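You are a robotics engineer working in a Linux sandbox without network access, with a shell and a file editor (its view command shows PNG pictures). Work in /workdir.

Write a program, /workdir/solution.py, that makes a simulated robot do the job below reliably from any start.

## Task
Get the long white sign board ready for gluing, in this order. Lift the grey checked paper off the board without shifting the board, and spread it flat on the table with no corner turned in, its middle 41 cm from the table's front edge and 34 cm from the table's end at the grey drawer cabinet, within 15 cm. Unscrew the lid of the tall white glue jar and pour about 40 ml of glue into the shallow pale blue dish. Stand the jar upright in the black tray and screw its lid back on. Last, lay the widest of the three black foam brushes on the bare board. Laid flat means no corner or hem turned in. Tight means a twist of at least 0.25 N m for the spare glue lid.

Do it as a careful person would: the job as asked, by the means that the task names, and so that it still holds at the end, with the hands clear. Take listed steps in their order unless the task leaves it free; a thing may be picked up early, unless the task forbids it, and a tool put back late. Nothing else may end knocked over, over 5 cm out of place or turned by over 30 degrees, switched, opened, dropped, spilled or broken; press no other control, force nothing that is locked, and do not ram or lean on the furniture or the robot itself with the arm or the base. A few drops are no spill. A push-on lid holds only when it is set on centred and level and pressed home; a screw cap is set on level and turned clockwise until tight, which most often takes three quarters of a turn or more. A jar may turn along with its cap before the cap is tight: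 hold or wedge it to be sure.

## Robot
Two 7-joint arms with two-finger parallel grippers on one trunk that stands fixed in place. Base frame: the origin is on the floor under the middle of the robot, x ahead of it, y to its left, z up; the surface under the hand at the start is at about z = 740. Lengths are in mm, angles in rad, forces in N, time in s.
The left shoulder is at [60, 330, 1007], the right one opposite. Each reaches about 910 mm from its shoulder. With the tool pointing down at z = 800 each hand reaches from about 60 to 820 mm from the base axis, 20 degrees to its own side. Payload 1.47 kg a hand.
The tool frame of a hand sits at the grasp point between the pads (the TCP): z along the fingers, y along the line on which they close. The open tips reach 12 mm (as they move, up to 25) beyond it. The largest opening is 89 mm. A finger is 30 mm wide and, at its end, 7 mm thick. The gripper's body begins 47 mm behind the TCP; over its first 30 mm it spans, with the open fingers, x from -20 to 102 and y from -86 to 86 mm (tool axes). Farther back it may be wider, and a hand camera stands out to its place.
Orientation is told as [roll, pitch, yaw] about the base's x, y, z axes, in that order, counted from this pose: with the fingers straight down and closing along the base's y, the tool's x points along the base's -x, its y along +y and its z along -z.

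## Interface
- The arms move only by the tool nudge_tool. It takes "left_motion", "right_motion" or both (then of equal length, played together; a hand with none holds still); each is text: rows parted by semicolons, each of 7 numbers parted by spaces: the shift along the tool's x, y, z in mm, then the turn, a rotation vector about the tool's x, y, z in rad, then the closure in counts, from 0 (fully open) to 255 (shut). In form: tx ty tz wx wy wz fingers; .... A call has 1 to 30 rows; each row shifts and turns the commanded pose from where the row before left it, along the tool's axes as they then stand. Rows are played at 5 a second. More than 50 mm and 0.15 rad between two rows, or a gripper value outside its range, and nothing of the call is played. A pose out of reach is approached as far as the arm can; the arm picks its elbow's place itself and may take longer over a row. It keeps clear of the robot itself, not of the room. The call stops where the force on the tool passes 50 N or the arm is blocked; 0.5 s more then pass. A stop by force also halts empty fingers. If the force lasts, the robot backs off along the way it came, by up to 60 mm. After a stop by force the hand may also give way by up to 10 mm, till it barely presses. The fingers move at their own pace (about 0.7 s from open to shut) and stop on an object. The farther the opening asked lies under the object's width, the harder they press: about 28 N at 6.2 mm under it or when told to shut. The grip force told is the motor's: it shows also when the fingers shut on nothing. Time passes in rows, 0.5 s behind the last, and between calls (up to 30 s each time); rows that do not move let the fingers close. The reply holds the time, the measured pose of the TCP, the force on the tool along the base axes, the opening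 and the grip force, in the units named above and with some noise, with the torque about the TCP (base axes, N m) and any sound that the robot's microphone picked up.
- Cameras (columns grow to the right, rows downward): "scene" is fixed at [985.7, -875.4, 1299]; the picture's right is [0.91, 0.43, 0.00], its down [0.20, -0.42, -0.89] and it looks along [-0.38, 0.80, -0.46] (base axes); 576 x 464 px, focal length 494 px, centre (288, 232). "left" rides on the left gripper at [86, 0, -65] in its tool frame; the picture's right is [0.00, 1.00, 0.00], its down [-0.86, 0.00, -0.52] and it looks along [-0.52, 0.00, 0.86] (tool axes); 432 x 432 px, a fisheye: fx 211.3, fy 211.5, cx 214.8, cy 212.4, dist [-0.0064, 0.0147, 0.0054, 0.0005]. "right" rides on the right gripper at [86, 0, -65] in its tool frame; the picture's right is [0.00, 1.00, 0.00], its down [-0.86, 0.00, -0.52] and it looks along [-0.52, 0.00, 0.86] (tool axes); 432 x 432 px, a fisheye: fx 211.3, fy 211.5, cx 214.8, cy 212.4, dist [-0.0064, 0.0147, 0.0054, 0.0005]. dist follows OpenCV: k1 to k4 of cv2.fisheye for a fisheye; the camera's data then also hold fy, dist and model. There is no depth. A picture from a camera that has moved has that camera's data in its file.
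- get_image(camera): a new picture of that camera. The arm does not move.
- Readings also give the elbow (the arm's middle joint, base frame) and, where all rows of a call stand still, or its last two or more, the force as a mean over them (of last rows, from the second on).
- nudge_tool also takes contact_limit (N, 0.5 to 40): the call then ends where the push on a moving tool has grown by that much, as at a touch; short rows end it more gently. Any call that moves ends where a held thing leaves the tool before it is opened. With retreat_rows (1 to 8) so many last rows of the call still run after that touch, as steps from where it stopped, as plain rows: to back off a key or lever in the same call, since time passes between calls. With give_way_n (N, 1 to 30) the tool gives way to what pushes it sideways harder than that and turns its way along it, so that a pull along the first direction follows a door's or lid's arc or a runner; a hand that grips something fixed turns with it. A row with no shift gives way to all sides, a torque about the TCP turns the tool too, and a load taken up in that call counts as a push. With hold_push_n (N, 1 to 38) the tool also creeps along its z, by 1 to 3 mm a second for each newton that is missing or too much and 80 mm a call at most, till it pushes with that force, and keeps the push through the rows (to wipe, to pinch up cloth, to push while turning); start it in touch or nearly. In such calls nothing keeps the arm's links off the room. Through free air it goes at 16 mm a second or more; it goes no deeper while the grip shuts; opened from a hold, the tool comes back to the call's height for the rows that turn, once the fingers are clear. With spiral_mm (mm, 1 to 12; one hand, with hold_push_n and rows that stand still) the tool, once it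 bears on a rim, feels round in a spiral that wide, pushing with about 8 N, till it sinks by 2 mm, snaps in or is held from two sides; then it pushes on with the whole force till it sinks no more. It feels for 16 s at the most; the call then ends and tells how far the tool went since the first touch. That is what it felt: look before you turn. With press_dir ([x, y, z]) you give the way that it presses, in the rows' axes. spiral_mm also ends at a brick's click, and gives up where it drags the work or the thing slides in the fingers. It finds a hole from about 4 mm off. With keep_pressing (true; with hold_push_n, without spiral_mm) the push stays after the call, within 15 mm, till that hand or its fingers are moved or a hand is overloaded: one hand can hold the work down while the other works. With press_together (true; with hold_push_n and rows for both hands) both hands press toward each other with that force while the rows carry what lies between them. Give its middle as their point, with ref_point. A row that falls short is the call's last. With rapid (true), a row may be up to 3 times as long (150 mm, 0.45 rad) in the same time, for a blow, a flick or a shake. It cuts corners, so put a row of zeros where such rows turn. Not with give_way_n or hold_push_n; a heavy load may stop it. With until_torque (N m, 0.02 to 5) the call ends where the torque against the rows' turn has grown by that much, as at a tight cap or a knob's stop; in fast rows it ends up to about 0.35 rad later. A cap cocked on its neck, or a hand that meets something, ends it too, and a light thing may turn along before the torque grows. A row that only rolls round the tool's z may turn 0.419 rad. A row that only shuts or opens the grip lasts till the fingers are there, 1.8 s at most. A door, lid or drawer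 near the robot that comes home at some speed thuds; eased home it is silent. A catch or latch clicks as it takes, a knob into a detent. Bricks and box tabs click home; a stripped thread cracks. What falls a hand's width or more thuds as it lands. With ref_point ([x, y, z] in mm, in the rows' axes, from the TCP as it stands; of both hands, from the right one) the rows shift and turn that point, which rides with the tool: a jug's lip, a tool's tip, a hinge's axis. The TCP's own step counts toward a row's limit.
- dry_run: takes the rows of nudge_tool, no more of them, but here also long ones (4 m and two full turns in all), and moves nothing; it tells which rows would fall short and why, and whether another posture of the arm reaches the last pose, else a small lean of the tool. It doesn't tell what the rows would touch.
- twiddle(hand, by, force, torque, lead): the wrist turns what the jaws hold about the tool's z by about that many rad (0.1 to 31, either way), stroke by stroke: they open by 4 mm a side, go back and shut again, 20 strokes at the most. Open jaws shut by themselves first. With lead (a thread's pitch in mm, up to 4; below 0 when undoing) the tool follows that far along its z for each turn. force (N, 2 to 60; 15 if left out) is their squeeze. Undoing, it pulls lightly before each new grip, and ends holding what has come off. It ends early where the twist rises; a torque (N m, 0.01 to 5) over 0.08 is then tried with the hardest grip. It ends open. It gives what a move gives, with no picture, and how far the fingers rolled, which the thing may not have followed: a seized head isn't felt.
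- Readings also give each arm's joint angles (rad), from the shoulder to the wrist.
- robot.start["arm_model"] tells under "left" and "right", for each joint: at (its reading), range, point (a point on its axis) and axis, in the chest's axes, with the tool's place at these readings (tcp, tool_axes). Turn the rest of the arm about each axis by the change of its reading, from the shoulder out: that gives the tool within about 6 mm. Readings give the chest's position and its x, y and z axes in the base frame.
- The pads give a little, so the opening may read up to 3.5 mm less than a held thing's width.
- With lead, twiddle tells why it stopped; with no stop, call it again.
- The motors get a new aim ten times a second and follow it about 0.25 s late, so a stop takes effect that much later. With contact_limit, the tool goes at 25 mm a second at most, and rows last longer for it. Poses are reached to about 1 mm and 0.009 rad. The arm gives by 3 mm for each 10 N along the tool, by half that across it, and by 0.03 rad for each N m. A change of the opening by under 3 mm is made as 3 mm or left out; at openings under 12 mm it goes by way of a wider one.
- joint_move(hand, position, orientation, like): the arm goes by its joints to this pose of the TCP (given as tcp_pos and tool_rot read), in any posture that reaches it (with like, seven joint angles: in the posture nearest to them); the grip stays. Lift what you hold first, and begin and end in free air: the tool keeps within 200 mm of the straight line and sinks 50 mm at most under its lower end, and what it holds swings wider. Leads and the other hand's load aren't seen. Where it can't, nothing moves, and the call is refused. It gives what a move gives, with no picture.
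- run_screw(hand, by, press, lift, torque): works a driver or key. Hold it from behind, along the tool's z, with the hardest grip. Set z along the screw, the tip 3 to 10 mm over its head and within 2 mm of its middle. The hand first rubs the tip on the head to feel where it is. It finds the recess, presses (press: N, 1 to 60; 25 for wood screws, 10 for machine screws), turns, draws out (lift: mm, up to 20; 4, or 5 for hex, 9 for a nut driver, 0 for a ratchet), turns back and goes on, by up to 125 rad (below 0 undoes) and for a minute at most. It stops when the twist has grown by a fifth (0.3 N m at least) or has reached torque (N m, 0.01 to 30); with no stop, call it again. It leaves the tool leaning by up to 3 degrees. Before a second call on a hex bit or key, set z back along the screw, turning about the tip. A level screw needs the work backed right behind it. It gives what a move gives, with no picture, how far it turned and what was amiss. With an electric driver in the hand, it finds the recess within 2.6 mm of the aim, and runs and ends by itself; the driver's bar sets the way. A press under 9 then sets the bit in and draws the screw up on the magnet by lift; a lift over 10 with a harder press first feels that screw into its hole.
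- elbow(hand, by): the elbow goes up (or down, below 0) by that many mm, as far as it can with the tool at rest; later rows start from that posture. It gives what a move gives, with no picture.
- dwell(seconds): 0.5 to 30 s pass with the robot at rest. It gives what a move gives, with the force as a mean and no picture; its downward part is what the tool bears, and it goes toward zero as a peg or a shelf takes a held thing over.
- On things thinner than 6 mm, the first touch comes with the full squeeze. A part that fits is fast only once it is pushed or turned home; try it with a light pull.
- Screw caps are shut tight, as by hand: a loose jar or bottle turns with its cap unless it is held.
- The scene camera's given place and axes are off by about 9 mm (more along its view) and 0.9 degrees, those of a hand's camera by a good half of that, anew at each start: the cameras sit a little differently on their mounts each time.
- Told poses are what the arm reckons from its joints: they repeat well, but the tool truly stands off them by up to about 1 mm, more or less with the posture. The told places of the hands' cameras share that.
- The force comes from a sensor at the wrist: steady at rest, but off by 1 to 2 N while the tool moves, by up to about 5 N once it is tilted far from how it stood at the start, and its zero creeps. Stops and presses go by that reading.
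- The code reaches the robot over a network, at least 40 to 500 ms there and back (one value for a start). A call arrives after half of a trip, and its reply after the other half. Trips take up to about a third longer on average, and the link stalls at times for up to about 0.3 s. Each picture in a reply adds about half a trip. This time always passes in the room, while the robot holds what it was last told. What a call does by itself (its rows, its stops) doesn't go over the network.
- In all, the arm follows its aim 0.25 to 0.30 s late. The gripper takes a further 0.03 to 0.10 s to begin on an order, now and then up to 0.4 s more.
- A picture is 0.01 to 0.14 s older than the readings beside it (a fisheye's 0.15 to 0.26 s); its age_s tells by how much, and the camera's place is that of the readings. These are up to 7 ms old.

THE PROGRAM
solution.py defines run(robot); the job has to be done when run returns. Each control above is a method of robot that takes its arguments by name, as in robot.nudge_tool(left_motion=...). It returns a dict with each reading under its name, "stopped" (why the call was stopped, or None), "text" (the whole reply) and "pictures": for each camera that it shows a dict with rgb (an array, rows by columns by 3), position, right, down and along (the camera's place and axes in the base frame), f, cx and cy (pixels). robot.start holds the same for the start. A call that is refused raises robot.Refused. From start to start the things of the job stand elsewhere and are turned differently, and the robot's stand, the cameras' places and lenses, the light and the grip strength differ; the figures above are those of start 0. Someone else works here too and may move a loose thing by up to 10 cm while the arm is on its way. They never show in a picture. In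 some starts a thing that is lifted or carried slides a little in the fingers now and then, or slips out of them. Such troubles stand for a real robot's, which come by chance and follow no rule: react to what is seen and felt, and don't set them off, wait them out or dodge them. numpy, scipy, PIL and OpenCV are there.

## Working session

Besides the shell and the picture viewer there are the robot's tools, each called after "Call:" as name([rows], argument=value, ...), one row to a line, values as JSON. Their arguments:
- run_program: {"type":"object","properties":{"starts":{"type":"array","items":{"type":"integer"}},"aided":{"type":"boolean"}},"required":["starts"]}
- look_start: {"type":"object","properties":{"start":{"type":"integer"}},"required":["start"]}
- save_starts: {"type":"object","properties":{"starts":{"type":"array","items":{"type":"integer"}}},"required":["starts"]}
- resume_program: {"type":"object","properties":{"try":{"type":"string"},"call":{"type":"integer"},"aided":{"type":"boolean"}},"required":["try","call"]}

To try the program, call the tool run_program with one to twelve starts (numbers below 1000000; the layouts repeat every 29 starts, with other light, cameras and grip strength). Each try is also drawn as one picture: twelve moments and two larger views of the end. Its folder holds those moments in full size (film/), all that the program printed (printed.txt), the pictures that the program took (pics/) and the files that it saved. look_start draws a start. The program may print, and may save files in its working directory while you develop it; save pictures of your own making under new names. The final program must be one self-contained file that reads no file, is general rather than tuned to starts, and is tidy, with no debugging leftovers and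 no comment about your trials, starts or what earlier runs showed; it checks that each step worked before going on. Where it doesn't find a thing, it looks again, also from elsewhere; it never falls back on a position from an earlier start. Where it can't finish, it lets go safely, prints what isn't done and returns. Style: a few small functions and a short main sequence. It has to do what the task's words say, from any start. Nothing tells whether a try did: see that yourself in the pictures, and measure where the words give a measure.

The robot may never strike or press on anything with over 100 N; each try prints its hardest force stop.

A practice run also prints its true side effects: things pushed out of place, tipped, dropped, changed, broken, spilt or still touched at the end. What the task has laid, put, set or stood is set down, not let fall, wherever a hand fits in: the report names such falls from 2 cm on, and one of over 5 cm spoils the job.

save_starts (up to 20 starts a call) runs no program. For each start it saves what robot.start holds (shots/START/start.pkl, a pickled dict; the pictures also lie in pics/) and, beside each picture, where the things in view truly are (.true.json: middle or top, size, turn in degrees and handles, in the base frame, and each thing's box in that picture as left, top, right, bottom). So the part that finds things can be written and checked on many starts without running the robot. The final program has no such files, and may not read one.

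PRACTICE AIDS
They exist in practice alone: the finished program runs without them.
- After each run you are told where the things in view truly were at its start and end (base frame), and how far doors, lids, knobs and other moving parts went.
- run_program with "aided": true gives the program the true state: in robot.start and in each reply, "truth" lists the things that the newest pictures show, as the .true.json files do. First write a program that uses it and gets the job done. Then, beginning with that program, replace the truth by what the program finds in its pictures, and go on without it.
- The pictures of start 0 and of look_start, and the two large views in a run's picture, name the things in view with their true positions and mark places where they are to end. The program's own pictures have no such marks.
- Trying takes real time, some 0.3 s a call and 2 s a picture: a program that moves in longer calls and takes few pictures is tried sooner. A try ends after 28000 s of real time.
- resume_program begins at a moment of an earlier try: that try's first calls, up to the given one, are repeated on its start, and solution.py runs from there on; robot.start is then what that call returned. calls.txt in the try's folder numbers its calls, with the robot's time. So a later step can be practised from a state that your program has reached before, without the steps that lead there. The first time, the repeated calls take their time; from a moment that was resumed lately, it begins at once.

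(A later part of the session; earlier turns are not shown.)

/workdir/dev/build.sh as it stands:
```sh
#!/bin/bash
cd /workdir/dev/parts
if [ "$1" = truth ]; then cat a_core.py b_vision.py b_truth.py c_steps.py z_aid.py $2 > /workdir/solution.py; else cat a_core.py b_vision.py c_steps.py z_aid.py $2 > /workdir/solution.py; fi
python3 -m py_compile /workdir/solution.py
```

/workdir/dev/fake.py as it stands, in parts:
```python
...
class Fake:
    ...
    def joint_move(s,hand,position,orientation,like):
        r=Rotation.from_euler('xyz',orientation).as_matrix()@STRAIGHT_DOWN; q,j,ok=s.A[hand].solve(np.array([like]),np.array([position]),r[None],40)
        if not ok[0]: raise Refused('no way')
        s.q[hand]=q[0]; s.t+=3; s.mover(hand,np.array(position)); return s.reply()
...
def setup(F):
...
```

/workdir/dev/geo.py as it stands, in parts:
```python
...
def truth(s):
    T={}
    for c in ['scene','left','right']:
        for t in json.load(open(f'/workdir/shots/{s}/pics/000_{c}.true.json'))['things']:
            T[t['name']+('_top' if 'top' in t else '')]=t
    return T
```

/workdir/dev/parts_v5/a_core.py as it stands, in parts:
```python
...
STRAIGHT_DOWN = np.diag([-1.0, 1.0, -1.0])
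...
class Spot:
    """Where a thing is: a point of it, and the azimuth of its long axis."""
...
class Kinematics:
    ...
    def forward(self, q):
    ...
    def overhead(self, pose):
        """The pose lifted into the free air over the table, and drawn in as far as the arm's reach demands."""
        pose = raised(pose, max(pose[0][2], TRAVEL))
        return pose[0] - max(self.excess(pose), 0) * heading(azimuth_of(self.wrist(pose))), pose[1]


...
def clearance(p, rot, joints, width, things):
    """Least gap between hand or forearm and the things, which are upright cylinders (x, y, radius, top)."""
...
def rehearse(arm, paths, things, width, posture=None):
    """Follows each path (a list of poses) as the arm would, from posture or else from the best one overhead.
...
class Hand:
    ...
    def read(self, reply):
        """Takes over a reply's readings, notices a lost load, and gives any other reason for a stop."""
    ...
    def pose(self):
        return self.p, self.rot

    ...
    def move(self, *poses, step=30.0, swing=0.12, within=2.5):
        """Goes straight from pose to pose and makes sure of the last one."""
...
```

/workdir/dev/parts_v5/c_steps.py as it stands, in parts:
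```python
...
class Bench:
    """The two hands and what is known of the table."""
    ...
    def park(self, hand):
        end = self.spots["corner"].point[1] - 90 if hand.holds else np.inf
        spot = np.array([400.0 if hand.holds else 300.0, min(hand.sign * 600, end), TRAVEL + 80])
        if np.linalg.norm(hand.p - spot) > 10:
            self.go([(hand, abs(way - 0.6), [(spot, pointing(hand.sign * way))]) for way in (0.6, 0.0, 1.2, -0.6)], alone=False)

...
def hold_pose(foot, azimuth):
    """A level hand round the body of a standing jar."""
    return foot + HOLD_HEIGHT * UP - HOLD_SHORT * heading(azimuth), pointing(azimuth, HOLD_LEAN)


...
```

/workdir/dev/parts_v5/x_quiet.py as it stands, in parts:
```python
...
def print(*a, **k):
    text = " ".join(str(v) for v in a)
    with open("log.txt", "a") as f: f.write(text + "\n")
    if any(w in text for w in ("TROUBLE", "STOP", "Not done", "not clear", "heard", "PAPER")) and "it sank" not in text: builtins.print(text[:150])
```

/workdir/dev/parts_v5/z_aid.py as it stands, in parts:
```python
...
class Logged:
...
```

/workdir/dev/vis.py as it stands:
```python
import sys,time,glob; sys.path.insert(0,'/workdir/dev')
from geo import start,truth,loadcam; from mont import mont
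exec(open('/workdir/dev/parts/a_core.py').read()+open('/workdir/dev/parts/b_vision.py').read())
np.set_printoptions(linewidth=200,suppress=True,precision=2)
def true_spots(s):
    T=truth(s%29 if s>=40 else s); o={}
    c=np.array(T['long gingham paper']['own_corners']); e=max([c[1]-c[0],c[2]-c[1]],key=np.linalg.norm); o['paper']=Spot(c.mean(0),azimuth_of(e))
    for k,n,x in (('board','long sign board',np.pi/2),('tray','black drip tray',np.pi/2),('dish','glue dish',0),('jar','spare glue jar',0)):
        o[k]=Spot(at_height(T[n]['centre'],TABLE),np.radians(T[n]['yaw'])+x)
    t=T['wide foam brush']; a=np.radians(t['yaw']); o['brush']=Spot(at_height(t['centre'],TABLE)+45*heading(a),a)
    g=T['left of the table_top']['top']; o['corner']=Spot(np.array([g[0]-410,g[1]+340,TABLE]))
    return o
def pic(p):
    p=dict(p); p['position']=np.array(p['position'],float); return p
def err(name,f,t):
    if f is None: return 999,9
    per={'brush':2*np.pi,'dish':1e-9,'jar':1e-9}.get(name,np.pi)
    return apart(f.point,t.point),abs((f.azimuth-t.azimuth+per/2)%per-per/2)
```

```bash
cd /workdir/dev; cat > t19.py <<'E'
import sys; sys.path.insert(0,'/workdir/dev')
import numpy as np, vis
from geo import start,truth
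np.set_printoptions(linewidth=220,suppress=True,precision=0)
for s in range(29):
    t=vis.true_spots(s); b=t['board']; p=t['paper']
    c,sn=np.cos(b.azimuth),np.sin(b.azimuth); d=(p.point-b.point)[:2]
    print(s,*['%s(%4.0f %4.0f)'%(k[:5],*t[k].point[:2]) for k in('corner','jar','dish','tray','brush','board')],'baz %.0f'%np.degrees(b.azimuth),'paper rel',np.array([c*d[0]+sn*d[1],-sn*d[0]+c*d[1],(np.degrees(p.azimuth-b.azimuth)+90)%180-90]))
print([ (t['name'],t.get('centre'),t.get('size')) for t in truth(0).values()] if isinstance(truth(0),dict) else [(t['name'],t.get('centre'),t.get('size')) for t in truth(0)])
E
python3 t19.py
```

```text
0 corne( 225  510) jar( 439 -299) dish( 480  -60) tray( 342  -48) brush( 465 -467) board( 822 -104) baz 10 paper rel [-87.   1.  -3.]
1 corne( 225  460) jar( 379 -195) dish( 480 -110) tray( 262 -322) brush( 276 -532) board( 919 -167) baz 182 paper rel [-87.   1.  -4.]
2 corne( 225  610) jar( 410 -292) dish( 480   40) tray( 286   18) brush( 438 -401) board( 841  -45) baz -23 paper rel [-87.   1.  -3.]
3 corne( 225  410) jar( 309 -142) dish( 480 -160) tray( 310 -272) brush( 410 -428) board( 929 -285) baz 189 paper rel [-87.   1.  -4.]
4 corne( 225  510) jar( 464 -221) dish( 480  -60) tray( 314 -246) brush( 421 -413) board( 836 -133) baz -28 paper rel [-87.   1.  -4.]
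5 corne( 275  460) jar( 455 -218) dish( 530 -110) tray( 357 -175) brush( 438 -439) board( 872 -232) baz 182 paper rel [-88.   1.  -3.]
6 corne( 225  810) jar( 425  -94) dish( 480  240) tray( 336  237) brush( 320  -21) board( 917  188) baz 5 paper rel [-87.   1.  -4.]
7 corne( 225  910) jar( 431  123) dish( 480  340) tray( 310  205) brush( 317  -22) board( 937  331) baz -4 paper rel [-87.   0.  -3.]
8 corne( 225  460) jar( 286 -401) dish( 480 -110) tray( 368 -260) brush( 360 -468) board( 874 -218) baz 16 paper rel [-87.   1.  -3.]
9 corne( 275  510) jar( 504 -180) dish( 530  -60) tray( 342  -62) brush( 399 -191) board( 856 -113) baz 186 paper rel [-87.   2.  -4.]
10 corne( 225  510) jar( 447 -239) dish( 480  -60) tray( 307  -19) brush( 327 -485) board( 848 -149) baz -4 paper rel [-87.   1.  -4.]
11 corne( 225  510) jar( 440 -385) dish( 480  -60) tray( 288   -5) brush( 425 -292) board( 865 -192) baz -9 paper rel [-87.   1.  -4.]
12 corne( 225  410) jar( 248 -442) dish( 480 -160) tray( 305 -187) brush( 307 -289) board( 903 -234) baz 1 paper rel [-87.   1.  -3.]
13 corne( 225  510) jar( 336  -31) dish( 480  -60) tray( 409 -330) brush( 341 -515) board( 912 -165) baz 198 paper rel [-87.   1.  -4.]
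14 corne( 225  560) jar( 374   28) dish( 480  -10) tray( 270 -203) brush( 291 -523) board( 872  -37) baz 20 paper rel [-87.   1.  -4.]
15 corne( 225  510) jar( 289 -228) dish( 480  -60) tray( 328  -12) brush( 407 -304) board( 854 -148) baz -5 paper rel [-87.   1.  -4.]
16 corne( 225  510) jar( 289 -322) dish( 480  -60) tray( 287 -149) brush( 422 -303) board( 852  -47) baz 270 paper rel [-87.   1.  -4.]
17 corne( 225  510) jar( 433 -377) dish( 480  -60) tray( 289 -150) brush( 444 -218) board( 920 -192) baz -2 paper rel [-87.   1.  -4.]
18 corne( 225  460) jar( 385 -457) dish( 480 -110) tray( 317 -193) brush( 350 -340) board( 876 -198) baz -14 paper rel [-87.   2.  -4.]
19 corne( 275  510) jar( 357 -319) dish( 530  -60) tray( 346  -30) brush( 431 -407) board( 901 -179) baz 183 paper rel [-87.   1.  -3.]
20 corne( 225  460) jar( 276  -87) dish( 480 -110) tray( 443 -379) brush( 225 -404) board( 842 -106) baz 77 paper rel [-87.   1.  -3.]
21 corne( 225  510) jar( 474 -197) dish( 480  -60) tray( 286 -116) brush( 361 -309) board( 859  -78) baz -5 paper rel [-87.   0.  -3.]
22 corne( 225  510) jar( 471 -339) dish( 480  -60) tray( 277 -247) brush( 470 -427) board( 833 -189) baz -6 paper rel [-87.   1.  -3.]
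23 corne( 225  510) jar( 456 -172) dish( 480  -60) tray( 324  -31) brush( 343 -404) board( 792 -232) baz 3 paper rel [-87.   1.  -4.]
24 corne( 225  510) jar( 459 -258) dish( 480  -60) tray( 304  -93) brush( 422 -408) board( 952 -124) baz 20 paper rel [-87.   0.  -3.]
25 corne( 225  460) jar( 355  -71) dish( 480 -110) tray( 272 -265) brush( 426 -568) board( 876 -155) baz 204 paper rel [-87.   2.  -4.]
26 corne( 225  510) jar( 255 -200) dish( 480  -60) tray( 336   42) brush( 409 -339) board( 881  -79) baz 181 paper rel [-87.   1.  -3.]
27 corne( 225  560) jar( 339   34) dish( 480  -10) tray( 448 -266) brush( 342 -390) board( 888 -144) baz -4 paper rel [-87.   1.  -4.]
28 corne( 225  560) jar( 455 -228) dish( 480  -10) tray( 312  -36) brush( 249 -450) board( 881  -26) baz 4 paper rel [-87.   1.  -4.]
[('long gingham paper', [736.0, -119.0, 745.0], None), ('left of the table', None, [310.0, 320.0]), ('spare glue jar', [439.0, -299.0, 788.0], [56.0, 56.0, 96.0]), ('glue dish', [480.0, -60.0, 757.0], [104.0, 101.0, 33.0]), ('black drip tray', None, [83.0, 134.0]), ('wide foam brush', [422.0, -481.0, 746.0], [103.0, 10.0, 10.0]), ('long sign board', [822.0, -104.0, 742.0], [150.0, 480.0, 5.0]), ('spare glue lid', [439.0, -299.0, 832.0], [51.0, 50.0, 15.0]), ('black drip tray', [342.0, -48.0, 748.0], [99.0, 153.0, 16.0]), ('wide foam brush head', [497.0, -457.0, 747.0], None), ('house-shaped wooden box', [643.0, -439.0, 758.0], [157.0, 149.0, 36.0]), ('red house plaque', [639.0, -443.0, 749.0], [132.0, 127.0, 11.0]), ('black candle holder', [737.0, -430.0, 799.0], [80.0, 80.0, 119.0]), ('masking tape roll', [818.0, -412.0, 849.0], [115.0, 91.0, 12.0]), ('blue rag', [589.0, 416.0, 743.0], None)]
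```

```bash
cd /workdir/dev; bash build.sh dev; cat > t20.py <<'E'
import sys; sys.argv=['x','0']; sys.path.insert(0,'/workdir/dev')
src=open('/workdir/dev/fake.py').read().split("if __name__")[0]; exec(src)
F=Fake(1); setup(F); R=Logged(F); b=Bench(R); b.spots=dict(F.W); b.jar_open=True
h=b.hands[1]; b.park(h); b.park(b.hands[0]); q0=h.joints.copy(); print('park',q0,h.p)
def probe(q0,q1):
    t=np.linspace(0,1,21)[:,None]; p,r,j,_=h.arm.forward(q0+(q1-q0)*t)
    d=p[-1]-p[0]; u=((p-p[0])@d/(d@d)).clip(0,1); dev=np.linalg.norm(p-p[0]-u[:,None]*d,axis=1)
    cols=np.array([[60,330,65,1047],[60,-330,65,1047.]])
    return 'dev %.0f sink %.0f col %.0f'%(dev.max(),min(p[0,2],p[-1,2])-p[:,2].min(),clearance(p,r,j,89,cols).min()),p[10]
for foot in ([379,-195,740],[262,-321,744],[314,-246,744],[305,-187,744],[277,-247,744],[272,-265,744]):
  for az in (1.1,1.3,1.5,1.7):
    take=hold_pose(np.array(foot,float),az); room,q=rehearse(h.arm,[[take]],[],56)
    print(foot,az,room,q[0],*probe(q0,q[0]))
E
python3 t20.py
```

```text
park [-0.85 -0.4   0.01  2.2   0.    1.35 -0.25] [ 300. -600. 1050.]
[379, -195, 740] 1.1 [0.1] [ 0.4  -0.69 -0.71  2.99  1.38  0.93 -2.41] dev 56 sink 0 col 28 [ 398.1  -381.7  1000.25]
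[379, -195, 740] 1.3 [0.1] [-0.79 -0.33  0.38  2.81  1.42  1.62 -2.53] dev 42 sink 10 col 76 [ 360.41 -362.06  963.85]
[379, -195, 740] 1.5 [0.95] [-1.45 -0.26  1.03  2.63  1.3   1.81 -2.6 ] dev 45 sink 17 col 108 [ 354.03 -373.36  959.33]
[379, -195, 740] 1.7 [1.] [-1.36  0.03  1.02  2.47  1.08  1.69 -2.55] dev 67 sink 35 col 139 [ 364.39 -393.79  942.37]
[262, -321, 744] 1.1 [0.34] [-2.07 -0.6   0.8   2.85  0.9   2.2  -2.91] dev 54 sink 12 col 29 [ 230.88 -432.73  964.18]
[262, -321, 744] 1.3 [0.52] [-2.01 -0.43  0.88  2.73  0.84  2.12 -2.9 ] dev 52 sink 17 col 41 [ 244.03 -443.19  959.9 ]
[262, -321, 744] 1.5 [0.66] [-1.94 -0.26  0.95  2.62  0.75  2.05 -2.87] dev 53 sink 22 col 55 [ 256.51 -451.92  954.24]
[262, -321, 744] 1.7 [0.83] [-1.84 -0.09  0.99  2.52  0.65  2.   -2.81] dev 59 sink 29 col 71 [ 268.23 -458.1   947.3 ]
[314, -246, 744] 1.1 [0.22] [-1.57 -0.85  0.71  3.03  1.34  2.17 -2.6 ] dev 32 sink 2 col 19 [ 281.63 -362.17  974.74]
[314, -246, 744] 1.3 [0.66] [-1.66 -0.63  0.87  2.85  1.21  2.14 -2.73] dev 34 sink 6 col 65 [ 287.83 -379.93  970.23]
[314, -246, 744] 1.5 [0.88] [-1.64 -0.39  0.95  2.7   1.08  2.02 -2.75] dev 41 sink 15 col 94 [ 299.28 -398.27  961.52]
[314, -246, 744] 1.7 [1.] [-1.58 -0.16  0.99  2.56  0.93  1.92 -2.71] dev 55 sink 26 col 111 [ 311.43 -412.72  950.51]
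[305, -187, 744] 1.1 [-9.] [-0.63 -1.09  0.08  3.16  1.42  1.61 -2.19] dev 30 sink 11 col 5 [ 325.63 -351.94 1000.64]
[305, -187, 744] 1.3 [-0.23] [-1.32 -0.84  0.74  3.02  1.43  2.14 -2.55] dev 22 sink 1 col 20 [ 296.63 -329.42  976.51]
[305, -187, 744] 1.5 [0.66] [-1.43 -0.62  0.9   2.84  1.28  2.11 -2.69] dev 29 sink 5 col 68 [ 302.82 -349.26  971.47]
[305, -187, 744] 1.7 [0.98] [-1.41 -0.36  0.97  2.68  1.13  1.99 -2.71] dev 44 sink 15 col 98 [ 315.75 -368.9   961.14]
[277, -247, 744] 1.1 [-0.13] [-1.61 -0.9   0.56  3.08  1.14  2.23 -2.65] dev 42 sink 5 col 9 [ 249.54 -374.43  971.54]
[277, -247, 744] 1.3 [0.51] [-0.05 -0.82 -0.89  3.02  0.68  1.38 -2.23] dev 45 sink 14 col 18 [ 288.64 -447.28  968.75]
[277, -247, 744] 1.5 [0.57] [-1.68 -0.51  0.89  2.77  1.    2.13 -2.84] dev 40 sink 13 col 62 [ 272.33 -397.24  964.11]
[277, -247, 744] 1.7 [0.83] [-1.62 -0.31  0.95  2.65  0.89  2.04 -2.81] dev 47 sink 20 col 75 [ 285.95 -408.75  956.65]
[272, -265, 744] 1.1 [0.18] [-1.74 -0.82  0.62  3.02  1.06  2.24 -2.75] dev 47 sink 7 col 22 [ 241.64 -389.74  969.23]
[272, -265, 744] 1.3 [0.43] [-1.77 -0.64  0.8   2.87  1.    2.19 -2.84] dev 43 sink 10 col 45 [ 253.73 -400.07  966.39]
[272, -265, 744] 1.5 [0.59] [-1.74 -0.45  0.89  2.74  0.93  2.11 -2.86] dev 44 sink 15 col 56 [ 267.02 -411.44  961.55]
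[272, -265, 744] 1.7 [0.79] [-1.68 -0.27  0.96  2.62  0.83  2.03 -2.83] dev 50 sink 22 col 69 [ 280.25 -421.19  954.62]
```

```bash
cd /workdir/dev; cat > parts/x_way.py <<'E'

def run(robot):
    robot = Logged(robot); b = Bench(robot); b.spots["corner"] = Spot(np.array([225., 460, 740]))
    np.set_printoptions(precision=2, suppress=True, linewidth=200)
    b.park(b.hands[0]); h = b.hands[1]
    def jm(pose, q):
        o = Rotation.from_matrix(pose[1] @ STRAIGHT_DOWN).as_euler("xyz")
        try:
            h.read(robot.joint_move(hand=h.side, position=pose[0].tolist(), orientation=o.tolist(), like=q.tolist())); return "ok"
        except robot.Refused as e:
            return "REFUSED"
    for foot in ([262, -321, 744], [277, -247, 744], [305, -187, 744], [248, -442, 740], [286, -401, 740]):
        for az in (1.3, 1.5, 1.7, 1.9):
            take = hold_pose(np.array(foot, float), az); room, q = rehearse(h.arm, [[take]], [], 56)
            if room[0] < 0.2: continue
            b.park(h); q0 = h.joints
            over = h.arm.overhead(take); res = [jm(over, q[0])]
            if res[0] != "ok":
                for shift in ([90, 0, 0], [180, 0, 0], [0, 0, 80]):
                    res.append(jm((over[0] + shift, over[1]), q[0]))
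                    if res[-1] == "ok":
                        try: h.move(over); res.append("moved")
                        except Trouble as t: res.append(str(t)[:80])
                        break
            print(foot, az, "%.2f" % room[0], res, "from", q0, "dq", np.abs(h.joints - q[0]).max().round(2))
E
bash build.sh dev x_way.py
```

```text
(no output)
```

Call:
run_program(starts=[59], aided=true)

```text
start 59: the program ran to its end; ended at 164 s after 45 calls; force stops 0; side effects: none; picture: runs/056_start59/film.png
truly, at the start (base frame, mm): long gingham paper middle [1006.0, -165.0, 745.0], its own corners [[1144.0, -244.0, 745.0], [1148.0, -94.0, 745.0], [868.0, -86.0, 745.0], [864.0, -236.0, 745.0]], 100% lying open; left of the table top [635.0, 120.0, 740.0], turned -90.0 degrees; spare glue jar middle [379.0, -195.0, 788.0], turned 172.0 degrees; glue dish middle [480.0, -110.0, 757.0], turned -90.0 degrees; black drip tray top [262.0, -320.0, 743.0], turned -2.0 degrees; wide foam brush middle [320.0, -523.0, 746.0], turned -168.0 degrees; long sign board middle [919.0, -167.0, 742.0], turned 92.0 degrees; spare glue lid middle [379.0, -195.0, 832.0], turned 172.0 degrees; black drip tray middle [262.0, -321.0, 748.0], turned -2.0 degrees; house-shaped wooden box middle [643.0, -489.0, 758.0], turned -130.0 degrees; red house plaque middle [639.0, -493.0, 749.0], turned -130.0 degrees; wide foam brush head middle [243.0, -540.0, 747.0]; black candle holder middle [737.0, -480.0, 799.0], turned -90.0 degrees; blue rag middle [589.0, 366.0, 743.0], its own corners [[507.0, 436.0, 743.0], [519.0, 289.0, 743.0], [665.0, 297.0, 746.0], [654.0, 444.0, 743.0]], 100% lying open
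truly, at the end (base frame, mm): long gingham paper middle [1006.0, -165.0, 745.0], its own corners [[1144.0, -244.0, 745.0], [1148.0, -94.0, 745.0], [868.0, -86.0, 745.0], [864.0, -236.0, 745.0]], 100% lying open; left of the table top [635.0, 120.0, 740.0], turned -90.0 degrees; spare glue jar middle [379.0, -195.0, 788.0], turned 172.0 degrees; glue dish middle [480.0, -110.0, 757.0], turned -90.0 degrees; black drip tray top [262.0, -320.0, 743.0], turned -2.0 degrees; wide foam brush middle [320.0, -523.0, 746.0], turned -168.0 degrees; long sign board middle [919.0, -167.0, 742.0], turned 92.0 degrees; black drip tray middle [262.0, -321.0, 748.0], turned -2.0 degrees; wide foam brush head middle [243.0, -540.0, 747.0]; spare glue lid middle [379.0, -195.0, 832.0], turned 172.0 degrees; house-shaped wooden box middle [643.0, -489.0, 758.0], turned -130.0 degrees; red house plaque middle [639.0, -493.0, 749.0], turned -130.0 degrees
[262, -321, 744] 1.3 0.52 ['REFUSED', 'ok', 'moved'] from [-0.82 -0.4  -0.02  2.19 -0.01  1.35 -0.24] dq 1.38
[262, -321, 744] 1.5 0.66 ['REFUSED', 'ok', 'moved'] from [-0.85 -0.4   0.01  2.19  0.    1.35 -0.25] dq 0.85
[262, -321, 744] 1.7 0.83 ['ok'] from [-0.83 -0.4  -0.01  2.19 -0.01  1.35 -0.24] dq 0.15
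[262, -321, 744] 1.9 1.00 ['ok'] from [-0.83 -0.4  -0.02  2.2  -0.    1.35 -0.24] dq 0.09
[277, -247, 744] 1.3 0.51 ['ok'] from [-0.83 -0.4  -0.01  2.19 -0.01  1.35 -0.24] dq 0.01
[277, -247, 744] 1.5 0.57 ['REFUSED', 'ok', 'moved'] from [-0.82 -0.4  -0.02  2.2  -0.01  1.35 -0.24] dq 0.94
[277, -247, 744] 1.7 0.83 ['ok'] from [-0.83 -0.4  -0.01  2.19  0.    1.35 -0.24] dq 0.1
[277, -247, 744] 1.9 1.00 ['ok'] from [-0.83 -0.4  -0.01  2.19 -0.01  1.35 -0.24] dq 0.16
[305, -187, 744] 1.5 0.66 ['ok'] from [-0.83 -0.4  -0.01  2.2  -0.01  1.35 -0.24] dq 0.09
[305, -187, 744] 1.7 0.98 ['ok'] from [-0.83 -0.4  -0.01  2.19 -0.    1.35 -0.24] dq 0.1
[305, -187, 744] 1.9 1.00 ['ok'] from [-0.83 -0.4  -0.01  2.19 -0.    1.35 -0.24] dq 0.14
[248, -442, 740] 1.3 1.00 ['ok'] from [-0.83 -0.4  -0.01  2.19 -0.    1.35 -0.24] dq 0.09
[248, -442, 740] 1.5 1.00 ['ok'] from [-0.83 -0.4  -0.02  2.19 -0.    1.35 -0.24] dq 0.07
[248, -442, 740] 1.7 1.00 ['ok'] from [-0.83 -0.4  -0.01  2.19 -0.01  1.35 -0.24] dq 0.03
[248, -442, 740] 1.9 1.00 ['ok'] from [-0.83 -0.4  -0.02  2.19 -0.01  1.35 -0.24] dq 0.02
[286, -401, 740] 1.3 1.00 ['ok'] from [-0.83 -0.4  -0.01  2.2  -0.01  1.35 -0.24] dq 0.18
[286, -401, 740] 1.5 1.00 ['ok'] from [-0.83 -0.4  -0.01  2.2  -0.01  1.34 -0.24] dq 0.13
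[286, -401, 740] 1.7 1.00 ['ok'] from [-0.83 -0.41 -0.01  2.2  -0.01  1.34 -0.24] dq 0.05
[286, -401, 740] 1.9 1.00 ['ok'] from [-0.83 -0.4  -0.01  2.2  -0.    1.34 -0.24] dq 0.03
```

```bash
cd /workdir/runs; for d in 04[4-9]_* 05[0-5]_*; do f=$d/log.txt; [ -f $f ] || f=$d/printed.txt; n=$(grep -c -E "left the tool|slipped|MOVED spare glue lid.*tilt [0-9]+ in hand" $f); echo "== $d $n"; grep -E "left the tool|slipped|joint_move MOVED|MOVED wide|MOVED spare glue jar" $f | cut -c1-170 | head -14; done 2>/dev/null | head -150
```

```text
== 044_start43 2
   call 11 nudge_tool STOP stopped in row 7 (right hand): the held thing left the tool; the commanded pose is now the measured one
   call 21 nudge_tool STOP stopped in row 8 (right hand): the held thing left the tool; the commanded pose is now the measured one
== 045_start43 0
== 046_start43 0
== 047_start40 0
== 047_start41 0
== 047_start42 0
== 047_start43 0
== 047_start44 0
== 047_start46 0
== 048_start42 0
== 048_start43 0
== 048_start44 0
== 049_start41 0
   call 185 nudge_tool MOVED wide foam brush [ 732. -218.  751.] -> [ 732. -223.  750.] tilt 2 in hand [-27.  -1.  21.] -> [-25.   4.  22.]
== 049_start42 1
== 049_start43 0
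   call 174 nudge_tool MOVED wide foam brush [ 259. -554.  746.] -> [ 262. -553.  746.] tilt 0 in hand [-42.  -2.  14.] -> [-39.  -1.  15.]
== 049_start46 0
   call 180 nudge_tool MOVED wide foam brush [ 421. -179.  746.] -> [ 424. -181.  745.] tilt 5 in hand [-40.   2.  14.] -> [-37.  -0.  15.]
== 049_start49 0
   call 184 nudge_tool MOVED wide foam brush [ 260. -430.  875.] -> [ 259. -431.  947.] tilt 5 in hand [-37.   1.  15.] -> [-36.   0.  13.]
== 049_start60 0
== 050_start42 0
== 050_start46 0
== 050_start49 0
== 050_start71 0
== 050_start75 0
== 050_start78 0
== 051_start46 0
== 052_start46 0
== 053_start43 0
== 054_start43 0
== 055_start58 0
== 055_start59 10
   call 113 joint_move STOP stopped (left hand): the held thing left the tool; the commanded pose is now the measured one
   call 113 joint_move MOVED spare glue lid [ 401.  390. 1034.] -> [456. 316. 754.] tilt 5 in hand [ 0.  0. 16.] -> [-29. -26. 301.]
 267.1 #113 TROUBLE stand_jar the lid slipped out of the fingers
   call 155 joint_move MOVED spare glue lid [ 262. -321.  954.] -> [ 401.  390. 1038.] tilt 0 in hand [-1. -0. 16.] -> [ 0.  1. 12.]
   call 159 joint_move MOVED spare glue lid [ 401.  390. 1038.] -> [ 301. -238.  960.] tilt 0 in hand [ 0.  1. 12.] -> [ 0. -0. 10.]
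   call 166 joint_move MOVED spare glue lid [ 263. -318.  960.] -> [ 401.  390. 1052.] tilt 1 in hand [-0. -0.  9.] -> [-0.  0. -2.]
   call 177 joint_move MOVED spare glue lid [ 265. -318.  973.] -> [ 401.  390. 1056.] tilt 0 in hand [ 0.  0. -3.] -> [ 0.  0. -6.]
   call 198 joint_move STOP stopped (left hand): the held thing left the tool; the commanded pose is now the measured one
 444.9 #198 TROUBLE screw_on the lid slipped out of the fingers
== 055_start61 2
   call 71 nudge_tool MOVED spare glue jar [ 308. -142.  788.] -> [ 471. -154.  836.] tilt 3 in hand [-10.  -0.  12.] -> [-14.  -0.  11.]
   call 121 joint_move MOVED spare glue lid [ 400. -600. 1034.] -> [ 381. -374.  958.] tilt 1 in hand [-0.  0. 16.] -> [-0. -0. 12.]
   call 195 nudge_tool MOVED wide foam brush [ 762. -305.  751.] -> [ 762. -308.  751.] tilt 1 in hand [-37.  -1.  13.] -> [-37.   3.  53.]
== 055_start62 0
   call 182 nudge_tool MOVED wide foam brush [ 434. -456.  746.] -> [ 430. -456.  745.] tilt 6 in hand [-39.   3.  14.] -> [-39.  -1.  16.]
== 055_start63 1
== 055_start64 1
== 055_start65 0
== 055_start66 0
== 055_start67 6
   call 67 joint_move STOP stopped (left hand): the held thing left the tool; the commanded pose is now the measured one
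   call 67 joint_move MOVED spare glue lid [ 400.  433. 1034.] -> [530. 309. 747.] tilt 0 in hand [-0.  0. 15.] -> [  6.  -0. 293.]
 157.3 #67 TROUBLE pour the lid slipped out of the fingers
   call 226 nudge_tool MOVED wide foam brush [ 416. -233.  746.] -> [ 413. -233.  745.] tilt 4 in hand [-41.   1.  14.] -> [-40.  -1.  16.]
   call 227 nudge_tool MOVED spare glue jar [350. -61. 792.] -> [378. -12. 774.] tilt 100 in hand [149.   8.  25.] -> [135.  48. 173.]
   call 227 nudge_tool MOVED wide foam brush [ 413. -233.  745.] -> [ 415. -228.  881.] tilt 15 in hand [-40.  -1.  16.] -> [-38.  -0.   9.]
   call 228 nudge_tool MOVED spare glue jar [378. -12. 774.] -> [386. -55. 777.] tilt 105 in hand [135.  48. 173.] -> [ 75.  38. 224.]
   call 228 nudge_tool MOVED wide foam brush [ 415. -228.  881.] -> [ 414. -224.  957.] tilt 32 in hand [-38.  -0.   9.] -> [-32.   0.   3.]
   call 229 joint_move MOVED spare glue jar [386. -55. 777.] -> [391. -63. 767.] tilt 90 in hand [ 75.  38. 224.] -> [-370.  -91.   98.]
   call 229 joint_move MOVED black drip tray [ 358. -115.  804.] -> [ 524. -124.  789.] tilt 90 in hand [ 41. -11. 185.] -> [-243.  -16.  114.]
   call 231 nudge_tool MOVED wide foam brush [ 694. -124.  824.] -> [ 691. -123.  779.] tilt 22 in hand [-32.   1.   2.] -> [-35.  -0.   6.]
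   call 232 nudge_tool MOVED wide foam brush [ 691. -123.  779.] -> [ 689. -123.  751.] tilt 7 in hand [-35.  -0.   6.] -> [-40.  -0.  15.]
== 055_start68 0
   call 187 nudge_tool MOVED wide foam brush [ 675. -137.  752.] -> [ 677. -135.  754.] tilt 36 in hand [-26.   1.  21.] -> [-24.  -1.  20.]
```

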